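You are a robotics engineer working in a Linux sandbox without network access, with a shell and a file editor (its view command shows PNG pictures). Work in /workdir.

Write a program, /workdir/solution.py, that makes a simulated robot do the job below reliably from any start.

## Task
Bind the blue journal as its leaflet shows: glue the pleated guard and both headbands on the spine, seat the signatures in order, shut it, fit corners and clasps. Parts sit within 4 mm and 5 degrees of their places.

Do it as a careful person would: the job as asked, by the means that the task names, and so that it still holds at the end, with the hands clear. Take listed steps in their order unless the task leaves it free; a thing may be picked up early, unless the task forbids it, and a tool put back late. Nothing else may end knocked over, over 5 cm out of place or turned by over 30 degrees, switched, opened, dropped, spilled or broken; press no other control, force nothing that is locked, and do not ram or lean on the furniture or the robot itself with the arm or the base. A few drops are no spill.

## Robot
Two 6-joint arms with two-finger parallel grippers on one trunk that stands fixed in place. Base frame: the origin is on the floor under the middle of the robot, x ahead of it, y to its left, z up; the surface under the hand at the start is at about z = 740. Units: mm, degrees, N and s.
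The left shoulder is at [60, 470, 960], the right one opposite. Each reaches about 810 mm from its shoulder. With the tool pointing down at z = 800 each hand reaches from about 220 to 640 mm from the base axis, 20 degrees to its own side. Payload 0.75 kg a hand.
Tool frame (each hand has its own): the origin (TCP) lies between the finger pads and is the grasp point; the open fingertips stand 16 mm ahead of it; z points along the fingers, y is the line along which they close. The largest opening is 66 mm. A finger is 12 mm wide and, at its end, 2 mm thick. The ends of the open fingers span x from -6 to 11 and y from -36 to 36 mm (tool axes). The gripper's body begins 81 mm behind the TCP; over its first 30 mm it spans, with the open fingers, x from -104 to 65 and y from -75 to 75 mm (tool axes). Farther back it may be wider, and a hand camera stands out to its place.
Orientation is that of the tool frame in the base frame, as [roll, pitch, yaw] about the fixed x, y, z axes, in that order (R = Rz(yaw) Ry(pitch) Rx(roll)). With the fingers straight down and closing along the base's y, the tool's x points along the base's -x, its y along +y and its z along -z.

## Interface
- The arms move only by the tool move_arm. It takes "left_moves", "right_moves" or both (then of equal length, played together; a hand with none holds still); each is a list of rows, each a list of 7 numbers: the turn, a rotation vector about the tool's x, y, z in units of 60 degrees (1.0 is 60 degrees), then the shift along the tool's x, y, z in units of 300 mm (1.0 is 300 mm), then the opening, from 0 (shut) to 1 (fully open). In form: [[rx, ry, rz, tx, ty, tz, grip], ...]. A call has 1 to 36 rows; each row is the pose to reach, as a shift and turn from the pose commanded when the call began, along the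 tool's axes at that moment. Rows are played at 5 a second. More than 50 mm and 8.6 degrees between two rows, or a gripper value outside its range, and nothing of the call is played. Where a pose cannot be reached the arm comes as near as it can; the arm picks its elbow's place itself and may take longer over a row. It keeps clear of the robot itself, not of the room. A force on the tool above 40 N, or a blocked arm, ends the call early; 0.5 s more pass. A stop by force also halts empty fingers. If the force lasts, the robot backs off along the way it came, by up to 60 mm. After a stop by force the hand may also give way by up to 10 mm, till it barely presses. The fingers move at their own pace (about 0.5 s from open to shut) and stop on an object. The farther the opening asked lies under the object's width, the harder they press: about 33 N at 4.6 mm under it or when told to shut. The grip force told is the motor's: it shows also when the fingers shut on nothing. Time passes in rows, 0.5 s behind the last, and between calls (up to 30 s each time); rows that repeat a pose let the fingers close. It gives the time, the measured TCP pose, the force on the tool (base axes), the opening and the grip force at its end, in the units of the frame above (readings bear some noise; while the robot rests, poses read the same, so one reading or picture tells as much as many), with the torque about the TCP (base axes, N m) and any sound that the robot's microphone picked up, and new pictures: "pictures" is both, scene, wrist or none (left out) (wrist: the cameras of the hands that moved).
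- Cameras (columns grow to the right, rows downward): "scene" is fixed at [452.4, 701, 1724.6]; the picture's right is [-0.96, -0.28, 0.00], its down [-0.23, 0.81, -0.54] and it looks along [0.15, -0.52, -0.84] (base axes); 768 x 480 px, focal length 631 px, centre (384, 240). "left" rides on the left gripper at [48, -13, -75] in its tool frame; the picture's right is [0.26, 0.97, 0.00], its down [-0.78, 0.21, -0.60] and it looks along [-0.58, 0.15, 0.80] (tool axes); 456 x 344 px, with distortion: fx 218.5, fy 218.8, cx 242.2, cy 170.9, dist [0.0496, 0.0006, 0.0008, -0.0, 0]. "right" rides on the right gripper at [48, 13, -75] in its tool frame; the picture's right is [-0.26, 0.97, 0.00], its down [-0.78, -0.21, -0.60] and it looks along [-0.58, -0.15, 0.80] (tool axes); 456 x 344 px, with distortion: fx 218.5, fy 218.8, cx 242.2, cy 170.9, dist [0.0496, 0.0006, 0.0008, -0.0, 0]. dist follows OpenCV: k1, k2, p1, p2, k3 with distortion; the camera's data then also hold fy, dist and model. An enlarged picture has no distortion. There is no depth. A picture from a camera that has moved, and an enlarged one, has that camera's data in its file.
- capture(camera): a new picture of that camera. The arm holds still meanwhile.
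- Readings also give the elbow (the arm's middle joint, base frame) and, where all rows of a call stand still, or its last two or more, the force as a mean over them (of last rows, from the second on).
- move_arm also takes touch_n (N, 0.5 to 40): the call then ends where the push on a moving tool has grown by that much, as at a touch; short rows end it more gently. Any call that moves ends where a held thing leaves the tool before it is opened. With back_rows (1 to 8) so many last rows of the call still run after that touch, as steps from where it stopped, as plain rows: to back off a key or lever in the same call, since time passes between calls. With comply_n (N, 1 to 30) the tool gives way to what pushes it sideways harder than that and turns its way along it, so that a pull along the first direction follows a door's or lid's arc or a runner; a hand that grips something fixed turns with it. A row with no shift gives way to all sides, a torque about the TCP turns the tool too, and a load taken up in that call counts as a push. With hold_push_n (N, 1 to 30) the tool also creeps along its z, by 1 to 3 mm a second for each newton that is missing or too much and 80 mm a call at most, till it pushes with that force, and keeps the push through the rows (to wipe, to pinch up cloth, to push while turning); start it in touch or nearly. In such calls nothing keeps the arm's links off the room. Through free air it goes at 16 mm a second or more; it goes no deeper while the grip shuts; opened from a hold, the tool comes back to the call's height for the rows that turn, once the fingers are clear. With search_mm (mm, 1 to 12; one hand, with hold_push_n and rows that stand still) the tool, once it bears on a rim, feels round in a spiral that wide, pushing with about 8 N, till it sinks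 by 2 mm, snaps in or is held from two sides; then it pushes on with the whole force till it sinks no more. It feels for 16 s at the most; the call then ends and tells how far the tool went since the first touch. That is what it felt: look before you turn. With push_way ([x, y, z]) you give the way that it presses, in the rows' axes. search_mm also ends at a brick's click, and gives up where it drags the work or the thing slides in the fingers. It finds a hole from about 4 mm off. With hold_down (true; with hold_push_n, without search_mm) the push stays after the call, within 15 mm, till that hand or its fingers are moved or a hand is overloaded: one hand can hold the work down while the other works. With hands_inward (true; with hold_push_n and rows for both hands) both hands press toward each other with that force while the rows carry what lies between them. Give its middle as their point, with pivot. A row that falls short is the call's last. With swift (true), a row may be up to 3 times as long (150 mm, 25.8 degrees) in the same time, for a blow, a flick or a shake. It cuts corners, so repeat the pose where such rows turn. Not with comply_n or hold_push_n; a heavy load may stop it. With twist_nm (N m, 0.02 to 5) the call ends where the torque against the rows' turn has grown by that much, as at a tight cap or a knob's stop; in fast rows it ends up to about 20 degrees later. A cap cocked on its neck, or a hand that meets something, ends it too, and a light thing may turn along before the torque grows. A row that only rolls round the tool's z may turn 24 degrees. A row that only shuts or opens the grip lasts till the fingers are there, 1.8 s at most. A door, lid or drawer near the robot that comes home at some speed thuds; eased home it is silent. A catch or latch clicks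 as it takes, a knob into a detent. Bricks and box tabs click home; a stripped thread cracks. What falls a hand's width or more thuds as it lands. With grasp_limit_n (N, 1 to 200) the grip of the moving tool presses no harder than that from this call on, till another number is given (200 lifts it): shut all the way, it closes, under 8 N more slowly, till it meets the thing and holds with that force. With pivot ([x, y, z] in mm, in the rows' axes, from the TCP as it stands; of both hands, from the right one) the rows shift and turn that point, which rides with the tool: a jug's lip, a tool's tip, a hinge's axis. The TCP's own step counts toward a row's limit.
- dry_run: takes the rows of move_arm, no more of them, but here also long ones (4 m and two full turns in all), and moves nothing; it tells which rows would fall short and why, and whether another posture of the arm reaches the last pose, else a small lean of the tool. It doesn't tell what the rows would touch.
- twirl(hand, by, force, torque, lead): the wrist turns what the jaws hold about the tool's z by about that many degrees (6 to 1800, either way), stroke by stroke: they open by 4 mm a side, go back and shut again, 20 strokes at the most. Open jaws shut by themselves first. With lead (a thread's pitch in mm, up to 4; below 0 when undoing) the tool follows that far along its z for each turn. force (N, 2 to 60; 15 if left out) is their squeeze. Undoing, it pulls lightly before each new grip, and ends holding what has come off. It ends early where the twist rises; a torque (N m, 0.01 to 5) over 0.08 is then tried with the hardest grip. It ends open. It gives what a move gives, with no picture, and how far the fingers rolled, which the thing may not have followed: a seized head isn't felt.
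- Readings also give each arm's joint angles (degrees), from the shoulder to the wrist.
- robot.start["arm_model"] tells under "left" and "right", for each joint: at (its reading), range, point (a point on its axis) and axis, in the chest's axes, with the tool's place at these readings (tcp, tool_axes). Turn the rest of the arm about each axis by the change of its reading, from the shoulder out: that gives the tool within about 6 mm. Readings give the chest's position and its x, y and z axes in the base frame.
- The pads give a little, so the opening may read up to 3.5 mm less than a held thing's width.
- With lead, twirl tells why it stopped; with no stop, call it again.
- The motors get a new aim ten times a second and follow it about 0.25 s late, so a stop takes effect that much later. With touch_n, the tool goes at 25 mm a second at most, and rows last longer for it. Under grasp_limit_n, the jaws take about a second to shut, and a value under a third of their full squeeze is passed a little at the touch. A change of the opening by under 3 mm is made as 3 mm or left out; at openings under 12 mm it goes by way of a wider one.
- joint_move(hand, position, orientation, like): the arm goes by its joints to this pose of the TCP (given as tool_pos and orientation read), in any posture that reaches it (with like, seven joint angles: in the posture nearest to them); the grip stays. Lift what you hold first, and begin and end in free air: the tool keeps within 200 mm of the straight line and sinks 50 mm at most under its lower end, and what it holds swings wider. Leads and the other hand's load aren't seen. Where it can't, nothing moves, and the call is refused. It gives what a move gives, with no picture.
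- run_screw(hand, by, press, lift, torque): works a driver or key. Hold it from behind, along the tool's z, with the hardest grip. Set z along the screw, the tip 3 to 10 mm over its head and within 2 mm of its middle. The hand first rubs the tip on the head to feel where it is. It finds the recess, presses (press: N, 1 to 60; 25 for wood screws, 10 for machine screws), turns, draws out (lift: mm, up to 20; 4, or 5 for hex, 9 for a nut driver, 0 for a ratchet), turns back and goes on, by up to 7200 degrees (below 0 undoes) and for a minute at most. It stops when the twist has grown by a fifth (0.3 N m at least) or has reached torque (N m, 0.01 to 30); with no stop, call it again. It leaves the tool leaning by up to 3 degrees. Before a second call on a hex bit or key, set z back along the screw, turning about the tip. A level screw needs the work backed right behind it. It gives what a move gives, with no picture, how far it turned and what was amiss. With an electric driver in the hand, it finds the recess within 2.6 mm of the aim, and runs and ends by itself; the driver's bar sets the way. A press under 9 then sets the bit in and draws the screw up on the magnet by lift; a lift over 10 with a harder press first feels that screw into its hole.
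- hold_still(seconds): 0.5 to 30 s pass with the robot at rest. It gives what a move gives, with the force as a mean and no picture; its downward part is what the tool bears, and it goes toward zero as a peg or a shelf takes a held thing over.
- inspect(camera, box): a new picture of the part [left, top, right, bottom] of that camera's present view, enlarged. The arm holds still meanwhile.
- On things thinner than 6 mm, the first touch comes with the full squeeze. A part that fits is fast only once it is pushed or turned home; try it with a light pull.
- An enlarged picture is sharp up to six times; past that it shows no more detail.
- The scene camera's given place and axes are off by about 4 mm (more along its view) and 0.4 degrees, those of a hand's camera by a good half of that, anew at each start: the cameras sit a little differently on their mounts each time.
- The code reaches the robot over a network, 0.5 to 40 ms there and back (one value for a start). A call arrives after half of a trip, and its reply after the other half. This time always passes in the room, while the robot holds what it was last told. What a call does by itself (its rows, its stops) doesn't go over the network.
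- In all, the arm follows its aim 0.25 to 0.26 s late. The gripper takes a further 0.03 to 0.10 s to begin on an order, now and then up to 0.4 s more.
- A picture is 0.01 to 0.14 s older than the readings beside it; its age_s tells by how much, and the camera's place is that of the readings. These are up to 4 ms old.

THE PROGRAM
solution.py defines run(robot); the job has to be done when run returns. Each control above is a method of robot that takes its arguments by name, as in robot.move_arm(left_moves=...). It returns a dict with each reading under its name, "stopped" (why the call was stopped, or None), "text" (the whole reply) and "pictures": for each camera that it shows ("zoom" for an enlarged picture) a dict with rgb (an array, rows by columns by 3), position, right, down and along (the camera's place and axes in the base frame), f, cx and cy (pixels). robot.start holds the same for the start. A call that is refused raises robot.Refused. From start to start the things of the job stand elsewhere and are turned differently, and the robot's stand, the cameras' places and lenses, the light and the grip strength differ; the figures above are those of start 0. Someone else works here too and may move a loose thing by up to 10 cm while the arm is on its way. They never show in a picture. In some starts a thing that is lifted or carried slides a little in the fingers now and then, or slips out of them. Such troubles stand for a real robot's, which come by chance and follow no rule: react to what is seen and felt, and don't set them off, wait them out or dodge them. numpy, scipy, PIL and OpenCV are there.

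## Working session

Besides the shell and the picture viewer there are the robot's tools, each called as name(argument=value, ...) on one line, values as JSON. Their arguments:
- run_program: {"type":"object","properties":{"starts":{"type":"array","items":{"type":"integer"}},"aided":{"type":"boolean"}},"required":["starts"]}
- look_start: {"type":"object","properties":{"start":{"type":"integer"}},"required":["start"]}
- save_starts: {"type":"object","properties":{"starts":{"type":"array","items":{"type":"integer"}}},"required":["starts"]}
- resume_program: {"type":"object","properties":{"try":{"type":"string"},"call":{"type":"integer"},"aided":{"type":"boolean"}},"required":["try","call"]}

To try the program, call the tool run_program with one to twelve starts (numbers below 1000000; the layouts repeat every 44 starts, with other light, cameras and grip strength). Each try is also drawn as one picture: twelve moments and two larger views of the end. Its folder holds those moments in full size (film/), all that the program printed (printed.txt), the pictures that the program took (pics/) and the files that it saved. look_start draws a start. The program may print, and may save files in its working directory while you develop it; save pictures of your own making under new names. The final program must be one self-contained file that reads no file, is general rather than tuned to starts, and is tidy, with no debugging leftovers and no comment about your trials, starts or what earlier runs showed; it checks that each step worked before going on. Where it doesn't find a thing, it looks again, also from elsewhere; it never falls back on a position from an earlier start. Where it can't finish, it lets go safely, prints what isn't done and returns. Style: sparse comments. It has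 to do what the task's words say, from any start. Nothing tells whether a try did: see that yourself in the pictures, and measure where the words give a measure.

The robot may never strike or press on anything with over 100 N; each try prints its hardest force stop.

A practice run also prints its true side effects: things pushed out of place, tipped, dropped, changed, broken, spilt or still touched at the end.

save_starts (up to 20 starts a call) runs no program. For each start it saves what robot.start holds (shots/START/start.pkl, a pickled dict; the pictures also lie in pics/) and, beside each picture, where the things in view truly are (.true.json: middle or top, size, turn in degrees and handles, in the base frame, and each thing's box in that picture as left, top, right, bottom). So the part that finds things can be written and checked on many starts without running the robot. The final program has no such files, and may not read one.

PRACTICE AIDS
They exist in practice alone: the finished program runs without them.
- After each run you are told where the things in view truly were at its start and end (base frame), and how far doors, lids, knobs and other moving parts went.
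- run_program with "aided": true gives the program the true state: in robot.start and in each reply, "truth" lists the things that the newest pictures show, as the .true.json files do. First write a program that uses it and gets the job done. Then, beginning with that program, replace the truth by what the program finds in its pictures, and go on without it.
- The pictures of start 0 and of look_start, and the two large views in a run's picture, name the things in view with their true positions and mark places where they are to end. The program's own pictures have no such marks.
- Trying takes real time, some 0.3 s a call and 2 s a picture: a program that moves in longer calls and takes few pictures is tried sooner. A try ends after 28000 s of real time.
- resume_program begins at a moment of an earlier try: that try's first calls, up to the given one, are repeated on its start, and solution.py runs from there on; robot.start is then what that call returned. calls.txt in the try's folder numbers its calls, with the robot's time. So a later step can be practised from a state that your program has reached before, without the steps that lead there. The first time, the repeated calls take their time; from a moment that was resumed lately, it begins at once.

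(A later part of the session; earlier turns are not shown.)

```bash
cd /workdir && cat src/h_grasp.py
```

```text
# ---------------------------------------------------------------- taking and setting down

Hold = namedtuple('Hold', 'point axis width cost')
Grip = namedtuple('Grip', 'pose width opening approach twist', defaults=(None, 0))
Plan = namedtuple('Plan', 'cost grip goal awkwardness')
HOLDS = {
    GUARD: [Hold((x, 0, 9), Y, 37.4, abs(x) / 15) for x in (0, -20, 20, -40, 40)],
    BAND: [Hold((x, 0, z), Y, 36, abs(x) / 2 + (z - 10) / 3) for x in (0, -2, 2, -4, 4) for z in (10, 13, 15)],
    CLASP: [Hold((0, 0, -6), Y, 57.8, 0)],
    CORNER: [Hold((-8, 0, -5), Y, 7.2, 0)],
    BOTTLE: [Hold((0, 0, 70), rot(a * Z) @ Y, 34, 0) for a in range(0, 180, 15)],
    **{SIGNATURES[colour]: [Hold((tab + x, 0, 100), Y, 4.8, abs(x) / 4) for x in (0, -3, 3)] for colour, tab in TAB.items()}}
# For moving a part out of an awkward place.
SPARE_HOLDS = {
    GUARD: HOLDS[GUARD] + [Hold((x, 0, 13), Y, 37.4, 1 + abs(x) / 15) for x in (0, -30, 30, -55, 55)],
    BAND: [Hold((x, 0, z), Y, 36, abs(x) / 4) for x, z in ((0, 10), (0, 13), *product((-4.5, 4.5), (10, 5)))]
    + [Hold((0, y, z), X, 8, abs(y) / 8) for y, z in ((0, 11), (-9, 11), (9, 11), (0, 5))]
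    + [Hold((x, 0, 8), Z, 16, 1) for x in (-4.5, 4.5)],
    CLASP: HOLDS[CLASP] + [Hold((0, y, -1), X, 15.8, 1 + abs(y) / 15) for y in (0, -15, 15)]}


def stances(part):
    """The ways to lay a loose part down, upright first."""
    return [UPRIGHT] + [ON_SIDE, ON_SIDE.T] * (part.shape is not GUARD) + [UPTURNED] * bool(part.R[2, 2] < -0.5)


def pinching(point, R):
    return pose(np.asarray(point, float) - R @ PINCH, R)


def slant(T):
    return np.degrees(np.arccos(np.clip(-T[2, 2], -1, 1)))


def strain(hand, T):
    """The cost of how far the hand leans at T, and how near it is to the ends of its reach there or a little higher."""
    return (slant(T) / 25) ** 2 + 80 / max(min(hand.ease(above(T, up)) for up in (0, 25)), 0.01)


def close_ups(shape, poses):
    """Lists of points to be seen together: a part at those poses, and each end of the guard."""
    points, x = np.vstack([apply(T, shape.corners) for T in poses]), np.tile(shape.corners[:, 0], len(poses))
    return [points] + [points[way * x > 70] for way in (1, -1) if shape is GUARD]


class Handler(Finder):
    def plan(self, hand, part, goals, holds=None, lift=25, yielding=(), twist=0):
        """The best Plan to take the part and bring it to one of the goals (given by its index); its cost is inf if there is none.

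        With a twist, the fingers come turned by that much; they swing the part round as they shut, or hold it askew."""
        options = []
        for hold in holds or HOLDS[part.shape]:
            start = nudge(part.T @ pose(hold.point), np.r_[0, 0, 0, twist * Z]) @ inv(pose(hold.point))
            across = unit(np.cross(hold.axis, Z if abs(hold.axis[2]) < 0.5 else X))
            for z in (rot(turn * hold.axis) @ across for turn in range(0, 360, 5)):
                for y in (hold.axis, -hold.axis) if start[2, :3] @ z < -0.45 else ():
                    G = pinching(hold.point, np.c_[np.cross(y, z), y, z])
                    first = min(hand.ease(over(start @ G, up)) for up in (0, lift))
                    for k, goal in enumerate(goals) if first > 2 else ():
                        ease = min(first, *(hand.ease(above(goal @ G, up)) for up in (0, lift))) if slant(goal @ G) < 63 else 0
                        if ease > 2:
                            pick = (slant(start @ G) / 25) ** 2
                            cost = pick + (slant(goal @ G) / 25) ** 2 + 80 / ease + hold.cost
                            options.append((cost, pick + 80 / first, start @ G, G, hold.width, k))
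        best = Plan(np.inf, None, None, np.inf)
        for cost, pick, T, G, width, k in sorted(options, key=lambda option: option[0])[:700]:
            if cost < best.cost:
                cost += self.squeeze(hand, goals[k] @ G, (width - 1, width + 4), [part, *yielding], 0, 2 * (best.cost - cost)) / 2
            for spare in (10, 6, 4, 2.5) if cost < best.cost else ():
                opening, tight = min(width + 2 * spare + abs(twist) / 2, 66), 2 / spare - 0.2
                tight += self.squeeze(hand, T, [opening], [], 0.7, best.cost - cost - tight)
                if cost + tight < best.cost:
                    best = Plan(cost + tight, Grip(G, width, opening, inv(part.T) @ T, abs(twist)), k, pick + tight)
        self.note('plan', None, what=part.name, n=len(options), **(dict(twist=twist) if twist else {}), **(dict(cost=best.cost, awk=best.awkwardness, slants=[slant(T @ best.grip.pose) for T in (part.T, goals[best.goal])], at=apply(best.grip.pose, PINCH), open=best.grip.opening) if best.grip else {}))
        return best

    def squeeze(self, hand, T, gaps, but, least, most):
        """The cost of how tight it is for the gripper at T and over it; inf under the least room or over the most cost."""
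        cost = 0
        for up, gap in product((0, 10, 25, 50), gaps):
            room = self.room(hand, over(T, up), gap, but, 4) if cost < most else 0
            if room <= least:
                return np.inf
            cost = max(cost, 3 / room - 0.75)
        return cost

    def entry(self, hand, T, gap):
        """How far over T the gripper is free to move about."""
        return next((up for up in range(4, 120, 2) if all(
            self.room(hand, pose(d) @ over(T, up), gap, most=2) > 1.5 for d in 3 * np.array([X, -X, Y, -Y]))), 120)

    def hover(self, hand, T, height):
        return next((over(T, up) for up in range(int(height), 0, -5) if hand.ease(over(T, up)) > 3), T)

    def see(self, hands, part, also=(), spots=None):
        """Looks, and makes sure that the part is there."""
        fit = self.look(hands, [part, *also], spots)
        if fit.share(part) < 0.3 and fit.length(part)[1] > 60:
            raise Trouble(f'the {part.name} is not where it was')
        return fit

    def check_on(self, hand, part):
        try:
            self.see([hand], part)
        except Trouble:
            self.doubt(part)
            raise

    def take(self, hand, part, grip, force=200, lift=35):
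        """A loose part is lifted away from the binding board's near edge, which may jut out over the table's."""
        try:
            self.reach_for(hand, part, grip)
            hand.jaws(0, grasp_limit_n=force)
            self.note('take', None, hand, part=part, end=gap_between(part.T @ grip.approach, hand.tool.T), gap=hand.gap)
            skews = np.radians(np.linspace(0, grip.twist))
            misses = np.abs((grip.width + 11 * np.sin(skews)) / np.cos(skews) - 0.8 - hand.gap)
            if misses.min() > 2.2:
                raise Trouble(f'the fingers missed the {part.name}')
        except Trouble:
            self.doubt(part)
            raise
        self.clasped(hand, part, grip._replace(pose=between(grip.pose, grip.approach, misses.argmin() / len(misses))))
        up = self.hover(hand, hand.meant, lift)
        inward = pose(max(-105 - apply(inv(self.board.T), part.middle)[0], 0) * self.board.R[:, 0]) @ up
        free = part.shape in LOOSE and all(self.room(hand, between(hand.meant, inward, t), most=2) > 1 for t in (0.25, 0.5, 0.75, 1))
        hand.line(inward if free and hand.ease(inward) > 3 else up, 7)

    def reach_for(self, hand, part, grip):
        at = lambda up: over(part.T @ grip.approach, up)
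        hand.jaws(grip.opening)
        up = max(self.entry(hand, at(0), grip.opening), 8)
        self.travel(hand, self.hover(hand, at(0), up + 40))
        self.see([hand], part)
        self.travel(hand, self.hover(hand, at(0), up + 12))
        run = (at(0) - at(12))[:3, 3]
        hand.settle(at(up), run, tries=1)
        self.see([hand], part)
        if hand.ease(at(0)) < 0 or self.room(hand, at(0), most=1) < -0.7:
            raise Trouble(f'the {part.name} has to be taken in another way')
        hand.settle(at(up), run, 0.9)
        hand.step(at(0))

    def clasped(self, hand, part, grip):
        """The shut fingers have centred the part and squared it to their faces."""
        if part.shape in LOOSE and part.parent is self.board:
            part.origin = part.local
        part.taken = inv(self.board.T) @ hand.tool.T
        sway = np.sqrt(turned(part.cov, hand.tool.R.T @ part.parent.R)[4, 4]) + part.shape.radius / 200
        part.attach(hand.tool)
        hand.held, hand.held_gap = part, hand.gap
        off = gap_between(part.local @ grip.approach @ pose(PINCH), pose(PINCH)) * [1, 0, 1, 0, 1, 0]
        part.local = nudge(pose(PINCH), off) @ inv(grip.pose @ pose(PINCH))
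        reach, up = carry(part.local[:3, 3] - PINCH), hand.tool.R[2]
        swung = grip.twist * np.array([np.r_[0, 0, 0, up / 5], np.r_[np.cross(up, Y) / 3, 0, 0, 0]])
        part.cov = reach @ (spread((0.8, 0.25, 0.8), (0.3, sway, 0.4)) + swung.T @ swung) @ reach.T
        part.play = reach @ spread((0.3, 0.05, 0.3), (0.05, part.shape.radius / 300, 0.05)) @ reach.T
        part.stray = reach @ spread((4, 0.5, 4), (0.5, 8, 0.5)) @ reach.T

    def watch(self, hand, target, T, yaw=70):
        """Sets the other hand where it sees the target while this one works at T; gives the hands that see it."""
        helper = hand.mate
        busy = [solid for up in (0, 60) for solid in hand.solids(above(T, up), 66)]
        view = self.viewpoint(helper, target, 230, 25, -yaw * helper.side, busy)
        if view is None:
            return [hand]
        elsewhere = (np.abs(gap_between(view, helper.meant)) > [30, 30, 30, 7, 7, 7]).any()
        if elsewhere or clearance(helper.solids(helper.meant, 66), busy, APART) < APART:
            if helper.gap < 60:
                helper.jaws(66)
            self.travel(helper, view)
        return [hand, helper]

    def approach(self, hand, there, target, T):
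        """Goes there, with the other hand set to watch; if that has had to make way, it comes back."""
        for _ in range(2):
            eyes = self.watch(hand, target, T)
            post = hand.mate.goal
            self.travel(hand, there)
            if hand.mate.goal is post:
                return eyes
            self.note('sent away', None)
        return [hand]

    def bring(self, hand, goal, up, also=(), run=-12 * Z):
        """Brings what the hand holds to that height over its goal, a function that gives the pose it is to have."""
        part = hand.held
        target = lambda: goal() @ inv(part.local)
        spots = lambda: close_ups(part.shape, [part.T, goal()])
        eyes = self.approach(hand, self.hover(hand, pose(-2 * run * [1, 1, 0]) @ target(), up + 30),
                             apply(above(goal(), up), part.shape.middle), target())
        self.see(eyes, part, [self.spine, *also], spots())
        self.travel(hand, pose(-run) @ above(target(), up))
        hand.settle(above(target(), up), run, tries=1)
        self.see(eyes, part, [self.spine, *also], spots())
        hand.settle(above(target(), up), run)
        self.note('bring', None, hand, part=part, miss=gap_between(above(target(), up), hand.tool.T))

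    def lower(self, hand, T, end, most_lag=4.5):
        """Goes down in short steps to that height over T, unless it is held up; gives how far it stays above that."""
        start, up = hand.meant, hand.meant[2, 3] - T[2, 3]
        for height in np.linspace(up, end, int((up - end) / 3) + 2)[1:]:
            hand.step(between(start, above(T, end), (up - height) / (up - end)))
            lag = hand.tool.p[2] - hand.meant[2, 3]
            self.note('down', None, miss=np.r_[height, hand.tool.p - hand.meant[:3, 3]])
            if lag > most_lag + 2 * (height < up - 12):
                break
            hand.adapt(0.5 * (height > 1 and lag < 1.5))
        self.note('lower', None, hand, part=hand.held, miss=gap_between(hand.tool.T, T))
        return hand.tool.p[2] - T[2, 3] - end

    def edge_over(self, hand, T):
        """Moves sideways, just above the glue, till the hand is over T; gives how far it is still off."""
        for tries_left in (2, 1, 0):
            miss = (T[:3, 3] - hand.tool.p) * [1, 1, 0]
            off, touching = np.linalg.norm(miss @ self.spine.R * [1, 0.7, 0]), hand.tool.p[2] < T[2, 3] + 1
            self.note('down', None, miss=np.r_[tries_left, hand.tool.p - T[:3, 3]])
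            if off < 1 or not tries_left or (touching and off < 1.8):
                return off * (not touching)
            hand.step(above(pose(miss) @ hand.meant, 2 * touching))

    def release(self, hand, parent, up=40):
        part, hand.held = hand.held, None
        part.attach(parent)
        part.cov, part.play, part.stray = spread(1, 1), spread(0.2, 0.3), None
        gaps = [hand.held_gap + more for more in (13, 9, 7)]
        hand.jaws(next((gap for gap in gaps if self.room(hand, hand.tool.T, gap, [part], 1) > 0.5), gaps[-1]))
        hand.line(self.hover(hand, hand.meant, up), 8)

    def set_down(self, hand, local, up=10):
        """Puts what the hand holds at that pose on the binding board.

        A loose part that touches early again and again, with all the others in view, merely hangs askew and is let go."""
        part = hand.held
        target = lambda: self.board.T @ local @ inv(part.local)
        self.travel(hand, self.hover(hand, target(), up + 25))
        known = len(self.parts)
        self.see([hand], part)
        if len(self.parts) < known:
            raise Trouble('something has been moved')
        aims = [target()]
        if part is self.bottle:
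            across = unit(np.cross(target()[:3, 1], Z))
            aims = [self.board.T @ part.taken] + [pose(aside * across) @ target() for aside in (0, -2, 2)]
        for T in aims:
            hand.settle(above(T, up), tolerance=0.9)
            if self.lower(hand, T, -2) < 6 + 4 * part.balked:
                break
            hand.line(above(T, up), 6)
        else:
            part.balked += part.shape in LOOSE
            self.unsettle(part.shape in LOOSE)
            raise Trouble(f'the {part.name} cannot be set down there')
        self.release(hand, self.board, up + 35)
        if part.shape in LOOSE:
            local = self.resting(part.shape, apply(local, part.shape.middle), rot(-tipping(local)) @ local[:3, :3])
        part.local, part.cov, part.play, part.balked = local, 3 * FLAT, 0.1 * FLAT, 0
        self.check_on(hand, part)

    def free_places(self, hand, part, face):
        """For each turn of the part, the roomiest place on the binding board that is in good reach.

        A headband is stood up on the open back board, where the hand has room to lean; it is laid there with its roll in reach."""
        cover = self.covers[1]
        inward = (shoulder(hand.side) - apply(cover.T, 74 * Y)) * [1, 1, 0]
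        high = part.shape is BAND and face is not UPRIGHT and cover.R[2, 2] > 0.99 and np.linalg.norm(inward) < 530
        spots = np.array(list(product(range(-100, 101, 10), range(-370, -139, 10), [DECK])))
        if high:
            spots = apply(self.spine.local @ cover.local, [(x, 74, 0) for x in (0, 25, -25, 50, -50)])
        others = apply(inv(self.board.T), np.vstack([apply(b.T, b.shape.probes) for b in self.things([part, self.table])]))
        others = np.unique(others[others[:, 2] > spots[0, 2] + 2].round() * [1, 1, 0], axis=0)
        far = np.linalg.norm((apply(self.board.T, spots) - shoulder(hand.side))[:, :2], axis=1)
        half = np.abs(face) @ (part.shape.high - part.shape.middle)
        for turn in (rot(yaw * Z) for yaw in range(0, 360, 30)):
            R, beyond = turn @ face, np.abs((others @ turn)[:, :2] - (spots @ turn)[:, None, :2]) - half[:2]
            room = np.linalg.norm(beyond.clip(0), axis=2).min(1, initial=70) * on_deck(spots[:, None] + box(*half) @ turn.T, 6).all(1)
            best = np.argmax(room - np.maximum(far - 500, 0) / 4 - 1000 * (room < 8))
            if room[best] >= 8 and not (high and R[:, 2] @ unit(inward) < -0.2):
                yield self.resting(part.shape, spots[best], R)

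    def place_for(self, hand):
        """A free place for the loose part in the hand; if none is in reach, the one that it came from."""
        def cost(place):
            T = self.board.T @ place @ inv(part.local)
            return strain(hand, T) + min(self.squeeze(hand, T, [hand.gap + 5], [part], 0, 10), 99) + 4 * (place[2, 2] < 0.5)

        part = hand.held
        self.survey()
        places = [place for face in stances(part) for place in self.free_places(hand, part, face)]
        return min(places + [part.origin], key=lambda place: cost(place) + 60 * (place is part.origin))

    def rearrange(self, part, limit=np.inf):
        """Moves a loose part to a free place on the binding board, upright if it can; False if it can't be taken.

        One that lay on its side is let go leaning a little, and rocks onto its foot."""
        faces = [rot(-10 * part.R[2, 0] * Y)] + stances(part)[1:] if part.R[2, 2] < 0.5 else [UPRIGHT]
        hands = sorted(self.hands, key=lambda hand: abs(part.p[1] - shoulder(hand.side)[1]) - 150 * (hand is self.right))
        for twist, hand, face in product((0, 28, -28) if limit == np.inf else [0], hands, faces):
            places = list(self.free_places(hand, part, face))
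            holds = [hold for hold in SPARE_HOLDS[part.shape] if not twist or hold.width < part.shape.radius]
            plan = self.plan(hand, part, [self.board.T @ place for place in places], holds, twist=twist)
            if plan.cost < limit:
                self.take(hand, part, plan.grip)
                self.set_down(hand, self.place_for(hand) if twist else places[plan.goal])
                return True
        return False

    def drag(self, goal):
        """Slides the binding board to that pose, one hand on a corner stand and one on the rack."""
        grips = {self.right: Grip(pinching((-95, STANDS[1], 5), lean(0)), 4, 20),
                 self.left: Grip(pinching((-42, RACK[-1], -8), rot(-2 * X) @ lean(0)), 18, 24)}
        for hand, grip in grips.items():
            hand.jaws(grip.opening)
            self.travel(hand, above(self.board.T @ grip.pose, 100))
            self.look([hand])
            T = self.board.T @ grip.pose
            hand.settle(above(T, 90), tolerance=1.5, tries=2)
            hand.line(above(T, 22), 10)
            self.look([hand], spots=[T[:3, 3] + box(25, 25, 25)])
            hand.settle(above(T, 12), -8 * Z, 1.0, 3)
            self.lower(hand, T, 0, 9)
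            hand.jaws(0, grasp_limit_n=200)
            if abs(hand.gap - grip.width) > 2.5:
                raise Trouble('there is no hold on the binding board')
        self.unsettle()
        marks = apply(inv(self.board.T), [hand.tool.p for hand in grips])
        for _ in range(3):
            now, meant = self.board.T, [hand.meant for hand in grips]
            far = np.linalg.norm(apply(goal, marks) - apply(now, marks), axis=1).max()
            if far < 2.5:
                break
            steps = [between(now, goal, t) @ inv(now) for t in np.linspace(0, 1, int(far / 6) + 2)[1:]]
            try:
                play({hand: hand.orders([hand.joints_for(D @ T) for D in steps]) for hand, T in zip(grips, meant)})
            finally:
                ends = np.array([hand.tool.p for hand in grips])
                a, b = np.diff(ends, axis=0)[0], np.diff(marks, axis=0)[0]
                R = rot(np.degrees(np.arctan2(a[1], a[0]) - np.arctan2(b[1], b[0])) * Z)
                self.board.T = pose([*(ends.mean(0) - R @ marks.mean(0))[:2], LEVEL], R)
        self.note('drag', None, miss=gap_between(self.board.T, goal), p=self.board.p)
        for hand in grips:
            hand.relax()
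        for hand, grip in grips.items():
            hand.jaws(grip.opening)
            hand.shift(100 * Z, 10)
        self.doubt_hands()

    def unsettle(self, all_of_them=False):
        """Loose parts that don't lie wholly on the binding board will have to be found anew."""
        for part in self.things():
            if part.shape in LOOSE and part.parent is self.board and (all_of_them or not self.settled(part)):
                self.doubt(part)
```

```bash
cd /workdir && cat src/f_bench.py src/g_find.py
```

```text
# ---------------------------------------------------------------- the bench: what is where, and how to get there

FLAT = spread((1, 1, 0.02), (0.01, 0.01, 0.7))
APART, PALM_ROOM = 72, 5


def lean(angle, yaw=0):
    """The tool's axes when its fingers lean away from the robot."""
    return rot(yaw * Z) @ rot(-angle * Y) @ DOWN


def placed(bodies):
    return [(b.shape, b.T) for b in bodies]


def in_sight(eye, target, solids, but):
    """Whether nothing lies between the eye and the target, but within that distance of it."""
    far = np.linalg.norm(target - eye)
    return all(shape.cast(apply(inv(T), eye), ((target - eye) / far @ T[:3, :3])[None])[0][0] > far - but for shape, T in solids)


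class Bench:
    def __init__(self, robot):
        self.robot = robot
        self.left, self.right = self.hands = Hand(robot, 'left'), Hand(robot, 'right')
        self.left.mate, self.right.mate = self.right, self.left
        self.scene = Frame(picture_pose(robot.start['pictures']['scene']))
        self.scene_cov = spread(4, 0.4)
        self.table = Body('table', TABLE, pose([500, 0, LEVEL]))
        self.board = Body('binding board', BOARD, pose([500, 90, LEVEL]))
        self.spine = Body('case', SPINE, parent=self.board)
        self.spine.cov = self.spine.play = 0.2 * FLAT
        self.covers = [Body('front board', FRONT, parent=self.spine), Body('back board', BACK, parent=self.spine)]
        for cover, yaw in zip(self.covers, (0, 180)):
            cover.local = pose(R=rot(yaw * Z)) @ pose(23 * Y)
            cover.cov = cover.play = spread(0.01, (1, 0.01, 0.01))
        self.trunk = Body('trunk', TRUNK)
        self.parts, self.obstacles = [], [self.trunk]

    def add(self, name, shape, local, cov, play=0.1 * FLAT):
        part = Body(name, shape, self.board.T @ local, self.board)
        part.cov, part.play, part.origin, part.seating = cov, play, local, (cov, play)
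        self.parts.append(part)
        return part

    def things(self, but=()):
        """All that stands on the table."""
        return [b for b in [self.table, self.board, self.spine] + self.covers + self.parts
                if b not in but and not any(b.rides(h.tool) for h in self.hands)]

    def arms(self):
        return [b for h in self.hands for b in h.fingers + h.limbs + [h.palm, h.held] if b]

    def everything(self):
        return self.things() + self.arms()

    # -- seeing

    def scene_view(self, points=None):
        return zoomed(self.robot, 'scene', self.robot.start['pictures']['scene'], self.scene, points, 4)

    def find(self, thing, marks, radius, yaws):
        """Finds the binding board or the case in the scene camera's view, by those marks on it."""
        view, before = self.scene_view(), (thing.T, self.scene.T)
        thing.T = scan(view, marks, self.things(), thing, radius, 7, yaws)[0][1]
        search([view], marks, self.everything(), thing, 4 * FLAT)
        ends = [box(140, (0, y), 10) for y in (390, -390)] if thing is self.board else [box(90, 140, (0, 110))]
        views = [view] + [self.scene_view(apply(thing.T, end)) for end in ends]
        priors = {thing: (thing.T, 16 * FLAT), self.scene: (self.scene.T, self.scene_cov)}
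        fit = refine(views, marks, self.everything(), priors)
        self.note('find', None, what=thing.name, share=fit.share(), p=thing.p, yaw=heading(thing.T))
        if fit.share() < 0.5:
            thing.T, self.scene.T = before
            return False
        self.scene_cov = spread(0.5, 0.03)
        return True

    def find_board(self, radius, yaws, but=()):
        marks = [b for b in self.marks() if b not in but]
        if not (self.find(self.board, marks, radius, yaws) or self.find(self.board, marks, 300, range(-32, 33, 4))):
            raise Trouble('the binding board is not to be found')
        self.doubt_hands()

    def doubt_hands(self):
        """The hands are calibrated by the binding board, so they take over what is unsure about its place."""
        for hand in self.hands:
            hand.cov[6:12, 6:12] += spread((1.5, 1.5, 0), (0, 0, 0.2))

    def marks(self):
        """The things whose places are known well enough to find a camera by them."""
        return [b for b in self.things([self.table]) if b.cov is None or np.trace(b.cov[:3, :3]) < 3]

    def locate(self, hand):
        """Finds the hand from its whole view, and gives that."""
        view, world, marks = hand.picture(), self.everything(), self.marks()
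        T, cov = hand.prior()
        best = 0, T
        for k in range(3):
            hand.tool.T = T
            if k or np.trace(cov[:3, :3]) > 9:
                search([view], marks, world, hand.tool, cov * (1 + k), tries=3000)
                search([view], marks, world, hand.tool, spread(2, 0.7))
            fit = refine([view], marks, world, {hand.tool: (T, cov)})
            if fit.share() > best[0]:
                best = fit.share(), hand.tool.T
            if fit.share() > 0.62:
                break
        hand.tool.T = best[1] if best[0] > 0.45 else T
        self.note('locate', view, hand, share=best[0], n=fit.length()[1], d=gap_between(best[1], T))
        if best[0] <= 0.45 and fit.length()[1] > 500:
            raise Trouble('the binding board is not where it was')
        return view

    def look(self, hands, things=(), spots=None):
        """Fits the hands and the things to new pictures of the spots (lists of points; else the things themselves)."""
        views, priors = [], {}
        for hand in hands:
            priors[hand.tool] = hand.prior()
            views += [self.locate(hand)] + [hand.picture(p) for p in spots or [b.corners for b in things]]
        world = self.everything()
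        seen = self.marks() + [b for b in things if b not in self.marks()]
        priors.update({thing: (thing.T, turned(thing.cov + thing.play, thing.parent.R)) for thing in things})
        was = {frame: frame.local for frame in priors}

        def fitted(priors):
            for frame in priors:
                frame.local = was[frame]
            for thing in things:
                if np.trace(priors[thing][1]) > 12:
                    search(views, [b for b in world if b.rides(thing)], world, thing, priors[thing][1], 2500)
            return refine(views, seen, world, priors, widths=(5, 3, 1.8)), {frame: frame.local for frame in priors}, priors

        fit, poses, priors = fitted(priors)
        for thing in things:
            if fit.share(thing) < 0.62:
                stray = 200 * thing.play if thing.stray is None else thing.stray
                strayed = fitted({**priors, thing: (priors[thing][0], priors[thing][1] + turned(stray, thing.parent.R))})
                if strayed[0].share(thing) > fit.share(thing) + 0.12:
                    self.note('STRAYED', None, what=thing.name, was=fit.share(thing), now=strayed[0].share(thing))
                    fit, poses, priors = strayed
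        for frame, local in poses.items():
            frame.local = local
        for hand in hands:
            hand.learn(hand.tool.T, fit.cov[hand.tool])
        for thing in things:
            thing.cov = turned(fit.cov[thing], thing.parent.R.T)
        for v in views:
            self.note('look', v, fit=fit, things=things, priors=priors, was=was, last=v is views[-1])
        return fit

    def note(self, *a, **k):
        pass

    # -- moving

    def room(self, hand, T, gap=None, but=(), most=25.0):
        """How far the gripper at T, and what it holds, is from the things on the table and from the robot."""
        gap = hand.gap if gap is None else gap
        *mine, palm = hand.solids(T, gap)
        most, others = min(most, 3 * hand.leeway(T, gap)), placed(self.things(but) + self.obstacles)
        if hand.held and hand.held not in but:
            mine.append((hand.held.shape, T @ hand.held.local))
        return clearance(mine, others, clearance([palm], others, most + PALM_ROOM) - PALM_ROOM)

    def apart(self, hand, T):
        """How far the gripper at T is from the other one."""
        return clearance(hand.solids(T, hand.gap), placed(hand.mate.fingers + [hand.mate.palm]), APART)

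    def bottom(self, hand, T):
        solids = hand.solids(T, 66) + ([(hand.held.shape, T @ hand.held.local)] if hand.held else [])
        return min(apply(P, shape.corners)[:, 2].min() for shape, P in solids)

    def top(self):
        return max(b.corners[:, 2].max() for b in self.things())

    def raised(self, hand, T, height):
        """T lifted till nothing of the hand is under that height; it leans and draws in as far as the reach asks for."""
        inward = unit((shoulder(hand.side) - T[:3, 3]) * [1, 1, 0])
        axis = T[:3, 1] * np.sign(np.cross(T[:3, 2], T[:3, 1]) @ inward)
        for k in range(30):
            P = nudge(T, np.r_[10 * max(k - 6, 0) * inward, 6 * min(k, 6) * axis])
            P = above(P, max(height - self.bottom(hand, P), 0))
            if hand.ease(P) > 4:
                return P
        return T

    def free(self, hand, start, path, need):
        dense = [hand.true_pose(q) for a, b in zip([hand.joints_for(start)] + path, path) for q in ((a + b) / 2, b)]
        least = min(self.apart(hand, start), APART) - 6
        return all(self.room(hand, T, most=need + 1) > need and self.apart(hand, T) > least for T in dense)

    def route(self, hand, start, T):
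        """Joint angles from start to T through free air: directly where there is room, else over the top."""
        first, last = (min(0.7 * self.room(hand, P) - 1, 16) for P in (start, T))
        path = hand.arc(start, T)
        if self.free(hand, start, path, max(min(first, last), min(np.linalg.norm(T[:3, 3] - start[:3, 3]) / 6 - 15, 12))):
            return path
        for height in self.top() + np.array([-75, -45, -10, 25, 85]):
            A, B = self.raised(hand, start, height), self.raised(hand, T, height)
            up, over, down = hand.straight(start, A, 22), hand.arc(A, B), hand.straight(B, T, 18)
            if self.free(hand, A, over, 16) and self.free(hand, start, up, first) and self.free(hand, B, down, last):
                return up + over + over[-1:] + down
        return None

    def get_to(self, hand, T, may_ask=True):
        """Moves to T, if there is a free way; the other hand makes way where it has to."""
        if hand.adrift:
            hand.step(hand.tool.T)
        path = self.route(hand, hand.meant, T) if self.apart(hand, T) >= APART else None
        if path is None:
            return may_ask and self.get_to(hand.mate, self.parking(hand.mate, [0]), False) and self.get_to(hand, T, False)
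        if not hand.follow(path + path[-1:]):
            raise Trouble(f'the {hand.name} arm fell short on its way')
        hand.adapt(0.35)
        return True

    def travel(self, hand, T):
        if not self.get_to(hand, T):
            raise Trouble(f'the {hand.name} arm has no free way')

    def parking(self, hand, turns=(-30, -55, 0, 25)):
        """A pose over the hand's own side of the table that is, as far as can be, out of the scene camera's way."""
        spots = apply(self.board.T, list(product((-180, -20, 140), range(-400, 401, 100), [0])))
        options = []
        for turn in turns:
            R = rot(turn * hand.side * Z)
            T = pose(shoulder(hand.side) + R @ [270, 0, 60], R @ lean(0))
            arm = hand.solids(T, 66) + [(LIMB, P) for P in limbs(hand.side, inverse(hand.side, T))]
            options.append((sum(not in_sight(self.scene.p, p, arm, 0) for p in spots), T))
        return min(options, key=lambda option: option[0])[1]

    def park(self):
        for hand in sorted(self.hands, key=lambda hand: -hand.tool.p[2]):
            self.travel(hand, self.parking(hand))

    def viewpoint(self, hand, target, distance, dip, yaw, busy=(), around=((0, 0, 0),)):
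        """A pose from which the hand's camera sees the target from about that distance and direction, clear of the busy solids."""
        camera, solids, options = hand.camera.local, placed(self.things() + [self.trunk]), []
        for more, up, side, steeper, turn in product(range(0, 250, 25), (0.4, 0.25, 0.55), (0, -0.4, 0.4),
                                                     (0, -10, 10, 20, -20, 35), (0, -15, 15, -35, 35)):
            cost = more / 50 + abs(up - 0.4) * 3 + abs(side) + abs(steeper) / 12 + abs(turn) / 18
            options.append((cost, distance + more, (side, -up, 1), dip + steeper, yaw + turn))
        for _, far, spot, down, way in sorted(options):
            sight = camera[:3, :3] @ unit(np.array(spot))
            level = DOWN @ sight
            R = lean(np.degrees(np.arctan2(-level[2], level[0])) - down)
            R = rot((way - np.degrees(np.arctan2((R @ sight)[1], (R @ sight)[0]))) * Z) @ R
            T = pose(target - R @ (camera[:3, 3] + sight * far), R)
            if (hand.ease(T) > 8 and all(in_sight(apply(T, camera[:3, 3]), target + d, solids, 15) for d in around)
                    and self.room(hand, T) > 20 and clearance(hand.solids(T, hand.gap), busy, APART + 6) > APART + 5):
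                return T
        return None


# ---------------------------------------------------------------- finding the loose parts

UPRIGHT, ON_SIDE, UPTURNED = np.eye(3), rot(90 * Y), rot(180 * Y)
LOOSE = {GUARD: ('pleated guard', 1), BAND: ('headband', 2), CLASP: ('clasp', 2)}
FACES = {GUARD: [(UPRIGHT, 180)], BAND: [(UPRIGHT, 180), (ON_SIDE, 360)], CLASP: [(UPRIGHT, 180), (ON_SIDE, 360)]}
TILTS = np.array([rot((a, b, 0)) for a, b in product(range(-32, 33), repeat=2)
                  if 0 < np.hypot(a, b) <= 32 and (a * b == 0 or a % 8 == b % 8 == 0)])
# Pleats and stripes repeat by this much, so a fit may be off by one of them.
REPEAT = {GUARD: PITCH, BAND: 4.4}
# Where the right hand looks for loose parts: the spot on the binding board, distance, dip and direction.
OUTLOOKS = [((10, -280), 380, 65, 0), ((-130, -260), 340, 78, 0), ((-130, -20), 340, 70, 30), ((140, -280), 280, 60, 45),
            ((-90, -370), 260, 88, 0), ((60, -380), 260, 60, -35), ((190, -130), 300, 60, 30), ((0, -60), 330, 60, 45),
            ((-110, -330), 260, 60, 60), ((-110, 150), 380, 55, 60)]
SURE = 0.63
BARE = ('wood', 'mat', 'block', 'cream', 'lining')


def on_deck(p, margin=0):
    return (np.abs(p[..., 0] + 20) < 142 - margin) & (np.abs(p[..., 1]) < 390 - margin)


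def tipping(T):
    """The turn by which a lying part is off the level."""
    up = T[:3, np.abs(T[2, :3]).argmax()]
    return unit(np.cross(Z, up * np.sign(up[2]))) * np.degrees(np.arccos(min(abs(up[2]), 1)))


def lying(part, mm, degrees):
    """How unsure the pose of a lying part is: it slides and turns on what bears it, and rocks if it is tipped over an edge."""
    tilt = tipping(part.T)
    tipped = np.linalg.norm(tilt) > 2
    rock = np.r_[0, 0, 0, unit(tilt) * degrees / 40] * tipped
    cov = turned(spread((mm, mm, mm / (4 if tipped else 40)), (0.03, 0.03, degrees)), rot(tilt)) + np.outer(rock, rock)
    reach = carry(part.p - part.middle)
    return reach @ cov @ reach.T
< truncated lines 292-297 >
...ep, wood=None):
        x, y = np.meshgrid(*(np.arange(m - r, m + r, step) for m, r in zip(middle, reach)))
        self.view, self.step, self.points = view, step, np.dstack([x, y, np.full_like(x, DECK + 8)])
        p = apply(board.T, self.points)
        self.uv, depth = view.project(p)
        seen, stuff = view.inside(self.uv, 1) & (depth > 20) & (np.linalg.norm(p - view.camera.p, axis=-1) < 520), np.full(x.shape, -1)
        stuff[seen] = view.cast(world, self.uv[seen])[2]
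        self.bare, self.mat = (cv2.erode(np.uint8(np.isin(stuff, [STUFF.index(name) for name in names])), np.ones((3, 3), np.uint8))
                               for names in (BARE, ['mat']))
        colour, deck = np.log(view.sample(self.uv) + 14), stuff == STUFF.index('wood')
        self.wood = np.median(colour[deck], 0) if wood is None and deck.any() else wood
        wood = np.log(COLOUR['wood']) if self.wood is None else self.wood
        red, green, blue = (colour - wood).transpose(2, 0, 1)
        pink = red + blue - 2 * green
        around = cv2.medianBlur(np.uint8(45 * np.maximum(colour * deck[..., None], wood)), 2 * int(30 / step) + 1) / 45
        glare = deck & (colour > around + [-0.02, 0.03, 0.23]).all(-1)
        self.cues = {BAND: pink > 0.24, CLASP: (pink < -0.19) & (red - green > -0.22) | glare,
                     GUARD: (blue - red > 0.08) & (red - green > -0.17) & (red < -0.35)}
        self.cloth = (blue - red > 0.15) & (red > -0.3)
        self.pale = (pink > 0.14) & (red > -0.8) | self.cloth & (self.mat > 0)

    def hints(self, shape):
        """Spots that have the colours of that kind of part while nothing known stands there."""
        least, usual = {BAND: (4, 35), CLASP: (20, 130), GUARD: (120, 650)}[shape]
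        _, _, stats, middles = cv2.connectedComponentsWithStats(self.bare * (self.pale if shape is BAND else self.cues[shape]))
        blobs = [(abs(np.log(area / usual)), k) for k, area in enumerate(stats[:, 4]) if k and least <= area < 4 * usual]
        return [self.points[0, 0] + self.step * np.r_[middles[k], 0] for _, k in sorted(blobs)[:5]]

    def single_out(self, shape):
        """Keeps to the patch of the part's colour that is largest and nearest the middle; an upturned headband shows its cloth."""
        self.patches = []
        for cue in self.cues[shape], self.cloth:
            mask = cv2.morphologyEx(cue * self.bare, cv2.MORPH_CLOSE, np.ones((5, 5), np.uint8))
            n, labels, stats, middles = cv2.connectedComponentsWithStats(mask)
            off = np.linalg.norm(middles / len(mask) - 0.5, axis=1)
            best = 1 + np.argmax(stats[1:, 4] * np.exp(-(off[1:] / 0.2) ** 2)) if n > 1 else -1
            self.patches.append((labels == best) & (self.bare > 0))
        return self

    def cells(self, part):
        """The cells that the telling bits of the part would cover, and the patch of their colour."""
        stuff, upturned = self.view.cast([part], self.uv.reshape(-1, 2))[2].reshape(self.bare.shape), bool(part.R[2, 2] < -0.7)
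        return (stuff >= 0) & ((stuff == STUFF.index('cloth')) == upturned) & (self.bare > 0), self.patches[upturned]

    def overlap(self, part):
        covered, patch = self.cells(part)
        return (2 * (covered & patch).sum() + 10) / (covered.sum() + patch.sum() + 20)

    def offset(self, part):
        """The shift (board frame) that would bring the part onto the patch."""
        covered, patch = self.cells(part)
        return self.points[patch].mean(0) - self.points[covered].mean(0) if covered.any() and patch.any() else np.zeros(3)


class Finder(Bench):
    def ground(self, p):
        """The height of what lies under points (board frame)."""
        case = apply(inv(self.board.T), np.vstack([c.corners for c in self.covers]))
        on_case = ((p[..., :2] > case.min(0)[:2]) & (p[..., :2] < case.max(0)[:2])).all(-1)
        return np.where(on_case, 0, np.where(on_deck(p), DECK, MAT))

    def rests(self, shape, spot, R):
        """The ways for a part to lie with its middle about over the spot: flat, or tipped over an edge (board frame)."""
        under = (shape.probes - shape.middle) @ R.T
        under = under[under[:, 2] < under[:, 2].min() + 3]
        sides = ConvexHull(under[:, :2]).equations
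        under = under[(under[:, :2] @ sides[:, :2].T + sides[:, 2]).max(1) > -1.2]
        under = under[np.argsort(under[:, 2])]
        under, spot, ways = under[np.unique(under[:, :2] // 1.5, axis=0, return_index=True)[1]], spot * [1, 1, 0], {}
        shifts = np.vstack([np.zeros(3), box(2.5, 2.5, 0)[::2]])
        for shift, ground in zip(shifts, self.ground(under + spot + shifts[:, None])):
            high, low = ground.max(), ground.min()
            borne = under[ground == high, :2]
            flat = (borne.min(0) < 0).all() and (borne.max(0) > 0).all()
            if (flat, high) not in ways:
                tilt, height = UPRIGHT, high - ((shape.corners - shape.middle) @ R[2]).min()
                if not flat:
                    p = under @ TILTS.transpose(0, 2, 1) + spot + shift
                    foot, prop = (low - p[..., 2]).max(1), np.where(self.ground(p) == high, high - p[..., 2], -99).max(1)
                    k = np.argmin(np.maximum(foot, prop) + 2 * np.abs(foot - prop))
                    tilt, height = TILTS[k], max(foot[k], prop[k])
                ways[flat, high] = pose(spot + height * Z - tilt @ R @ shape.middle, tilt @ R)
        return ways

    def resting(self, shape, spot, R):
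        return next(iter(self.rests(shape, spot, R).values()))

    def guesses(self, chart, part, spot, faces):
        """Level poses of the part near the spot that would cover the chart's patch."""
        shape = part.shape
        for face, turn in faces:
            found = []
            for R in (rot(yaw * Z) @ face for yaw in range(0, turn, 5 if shape is GUARD else 10)):
                part.local = pose([*spot[:2], DECK + 8] - R @ shape.middle, R)
                for _ in range(2):
                    part.local = pose(chart.offset(part)) @ part.local
                found.append((chart.overlap(part), part.local))
            yield from (local for _, local in sorted(found, key=lambda option: -option[0])[:3])

    def lays(self, shape, view, local):
        """The ways for a part to rest so that the view shows it about as at that pose."""
        eye, R, ways = apply(inv(self.board.T), view.camera.p), rot(-tipping(local)) @ local[:3, :3], {}
        ray = apply(local, shape.middle) - eye
        for height in np.ptp(shape.corners @ R[2]) / 2 + np.r_[MAT:DECK + 1, 0]:
            for way, rest in self.rests(shape, eye + ray * (height - eye[2]) / ray[2], R).items():
                miss = abs(apply(rest, shape.middle)[2] - height)
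                if miss < ways.get(way, (1.2,))[0]:
                    ways[way] = miss, rest
        return [rest for _, rest in ways.values()]

    def near_edge(self, part):
        return np.ptp(self.ground(apply(part.local, part.shape.probes) + box(3, 3, 0)[:, None])) > 0

    def identify(self, charts, part, spot):
        """Lays the part where it fits the charts best near the spot; gives how well that is."""
        world, views = self.things(), [chart.view for chart in charts]
        earlier = {view.camera: (view.camera.T, spread(1.5, 0.01)) for view in views[:-1]}

        def tried(local, doubt):
            part.local = local
            search(views, [part], world, part, lying(part, doubt, min(2 + 2 * doubt, 6)), 700)
            fit = refine(views, [part], world, {part: (self.board.T @ local, lying(part, 2 + doubt, 6)), **earlier})
            whole = sum(e.weight.sum() * e.spacing for e in outline(views, [part], [], margin=-1e4))
            score = fit.share() * min(fit.length()[1] / (0.6 * whole + 1), 1)
            score = score ** 0.75 * np.mean([chart.overlap(part) for chart in charts]) ** 0.25
            for camera, (T, _) in earlier.items():
                camera.T = T
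            return score, part.local, fit.cov[part] + 0.2 / len(views) ** 2 * lying(part, 2, 6)

        shape, rank = part.shape, lambda options: sorted(options, key=lambda option: -option[0])
        lying_on = lambda faces: [tried(rest, doubt) for chart in charts for local in self.guesses(chart, part, spot, faces)
                                  for rest in self.lays(shape, chart.view, local) for doubt in (0.4, 1 + shape.radius / 20)]
        found = rank(lying_on(FACES[shape]))
        if shape is BAND and not any(score > 0.5 for score, _, _ in found):
            found = rank(found + lying_on([(UPTURNED, 180)]))
        shifts = {way * REPEAT.get(shape, 0) for way in (0, 1, -1)}
        found = rank(tried(rest, 0.5) for score, local, _ in found[:3] if score > 0.3 for shift in shifts
                     for rest in self.lays(shape, views[-1], local @ pose(shift * Y)))
        if not found:
            return 0
        score, part.local, cov = found[0]
        part.cov, part.play = (turned(c, self.board.R.T) for c in (cov, lying(part, 0.3, 0.3)))
        return score

    def of(self, shape):
        return [part for part in self.parts if part.shape is shape]

    def missing(self, shapes=LOOSE):
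        return [shape for shape in shapes if len(self.of(shape)) < LOOSE[shape][1]]

    def settled(self, part):
        """Whether the part lies flat on the binding board, so that it rides along."""
        p = apply(inv(self.board.T), part.corners)
        return p[:, 2].min() > DECK - 1.5 and on_deck(p, -20).all() and on_deck(p.mean(0), 4)

    def doubt(self, part):
        """A loose part will be sought anew; another one will be looked for round where it was."""
        if part.shape in LOOSE and (part.parent is self.board or part.middle[2] < LEVEL + 60):
            self.parts.remove(part)
        else:
            part.cov = part.cov + 100 * part.play

    def look(self, hands, things=(), spots=None):
        """Also notices loose parts that are no longer where they lay."""
        fit = super().look(hands, things, spots)
        for part in self.things(things):
            if part.shape in LOOSE and part.parent is self.board and fit.length(part)[1] > 90 and fit.share(part) < 0.3 * fit.share():
                self.note('GONE', None, part=part, share=fit.share(part), n=fit.length(part)[1])
                self.doubt(part)
        return fit

    def close_up(self, hand, shape, spot, wood):
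        reach = shape.radius + 14
        view = hand.picture(apply(self.board.T, spot + box(reach, reach, 8)))
        view.camera, view.blinds = Frame(view.camera.T), [Body(b.name, b.shape, b.T) for b in self.arms() + [self.trunk]]
        level = spot + (spot - apply(inv(self.board.T), view.camera.p)) * (spot[2] - DECK - 8) / (view.camera.p[2] - LEVEL - spot[2])
        return Chart(view, self.things() + view.blinds, self.board, level, (reach, reach), reach / 36, wood).single_out(shape)

    def spot_parts(self, hand):
        """Adds the missing parts that the hand sees; a doubtful one gets a second look from the side."""
        view, leads = self.look([hand]).views[0], []
        whole = Chart(view, self.everything() + [self.trunk], self.board, (30, -15), (260, 455), 3)
        for shape in self.missing():
            sure = len(self.of(shape))
            for spot in whole.hints(shape):
                if sure < LOOSE[shape][1]:
                    part, chart = Body(LOOSE[shape][0], shape, parent=self.board), self.close_up(hand, shape, spot, whole.wood)
                    score = self.identify([chart], part, spot)
                    self.note('lead', chart.view, hand, part=part, score=score, spot=spot)
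                    leads.append((score, part, chart))
                    sure += score > SURE
        for score, part, chart in sorted(leads, key=lambda lead: -lead[0]):
            spot = apply(part.local, part.shape.middle)
            known = any((np.abs(apply(inv(other.T), part.middle) - other.shape.middle) < other.shape.high - other.shape.middle + 2).all()
                        for other in self.parts)
            if known or score < 0.4 or not self.missing([part.shape]):
                continue
            found, first = score > SURE, (part.local, part.cov, part.play)
            if not found or self.near_edge(part):
                around = np.vstack([np.zeros(3), 12 * np.array([X, -X, Y, -Y])])
                seen_from = np.degrees(np.arctan2(*(part.middle - chart.view.camera.p)[1::-1]))
                sides = sorted((70, -45, 15), key=lambda yaw: -min(abs(yaw - seen_from), 70))
                poses = (self.viewpoint(hand, part.middle + 6 * Z, 200 + part.shape.radius, 52, yaw, around=around) for yaw in sides)
                if any(T is not None and self.get_to(hand, T) for T in poses):
                    self.look([hand])
                    second = self.close_up(hand, part.shape, spot, whole.wood)
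                    again = self.identify([chart, second], part, spot)
                    self.note('second', second.view, hand, part=part, score=again, spot=spot)
                    found = again > 0.47 or score > SURE + 0.1
                    if again <= 0.47:
                        part.local, part.cov, part.play = first
            if found:
                self.parts.append(part)

    def survey(self, shapes=LOOSE):
        """Looks from one place after the other till all parts of these kinds are known."""
        hand = self.right
        for spot, distance, dip, yaw in OUTLOOKS:
            T = self.viewpoint(hand, apply(self.board.T, [*spot, DECK + 10]), distance, dip, yaw) if self.missing(shapes) else None
            if T is not None and self.get_to(hand, T):
                if not hand.held and hand.grip < 1:
                    hand.jaws(66)
                self.spot_parts(hand)

    def read_rack(self, signatures):
        """Sorts the signatures into the rack's slots by the colours of their tabs."""
        hand = self.left
        T = self.viewpoint(hand, apply(self.board.T, [-10, RACK[2] - 30, 75]), 260, 62, -15)
        if T is None:
            raise Trouble('the rack cannot be seen')
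        self.travel(hand, T)
        self.look([hand])
        view = hand.picture(np.vstack([s.corners[s.corners[:, 2] > LEVEL + 50] for s in signatures]))
        patch = np.array(list(product((-5, 0, 5), range(-8, 9, 2), (96, 100, 104)))) + [-10, 0, DECK]
        cost = np.zeros((len(ORDER), len(RACK)))
        for (i, colour), (j, y) in product(enumerate(ORDER), enumerate(RACK)):
            seen = tone(view.sample(view.project(apply(self.board.T, patch + [TAB[colour], y, 0]))[0][None])[0])
            cost[i, j] = np.percentile(np.linalg.norm((seen - tone(COLOUR[colour]))[:, 1:], axis=1), 15)
        for signature, j in zip(signatures, linear_sum_assignment(cost)[1]):
            signature.local = signature.origin = pose([-10, RACK[j], DECK])
        self.note('rack', view, hand, slots=linear_sum_assignment(cost)[1], cost=cost.min(1), next=np.sort(cost, 1)[:, 1])
```

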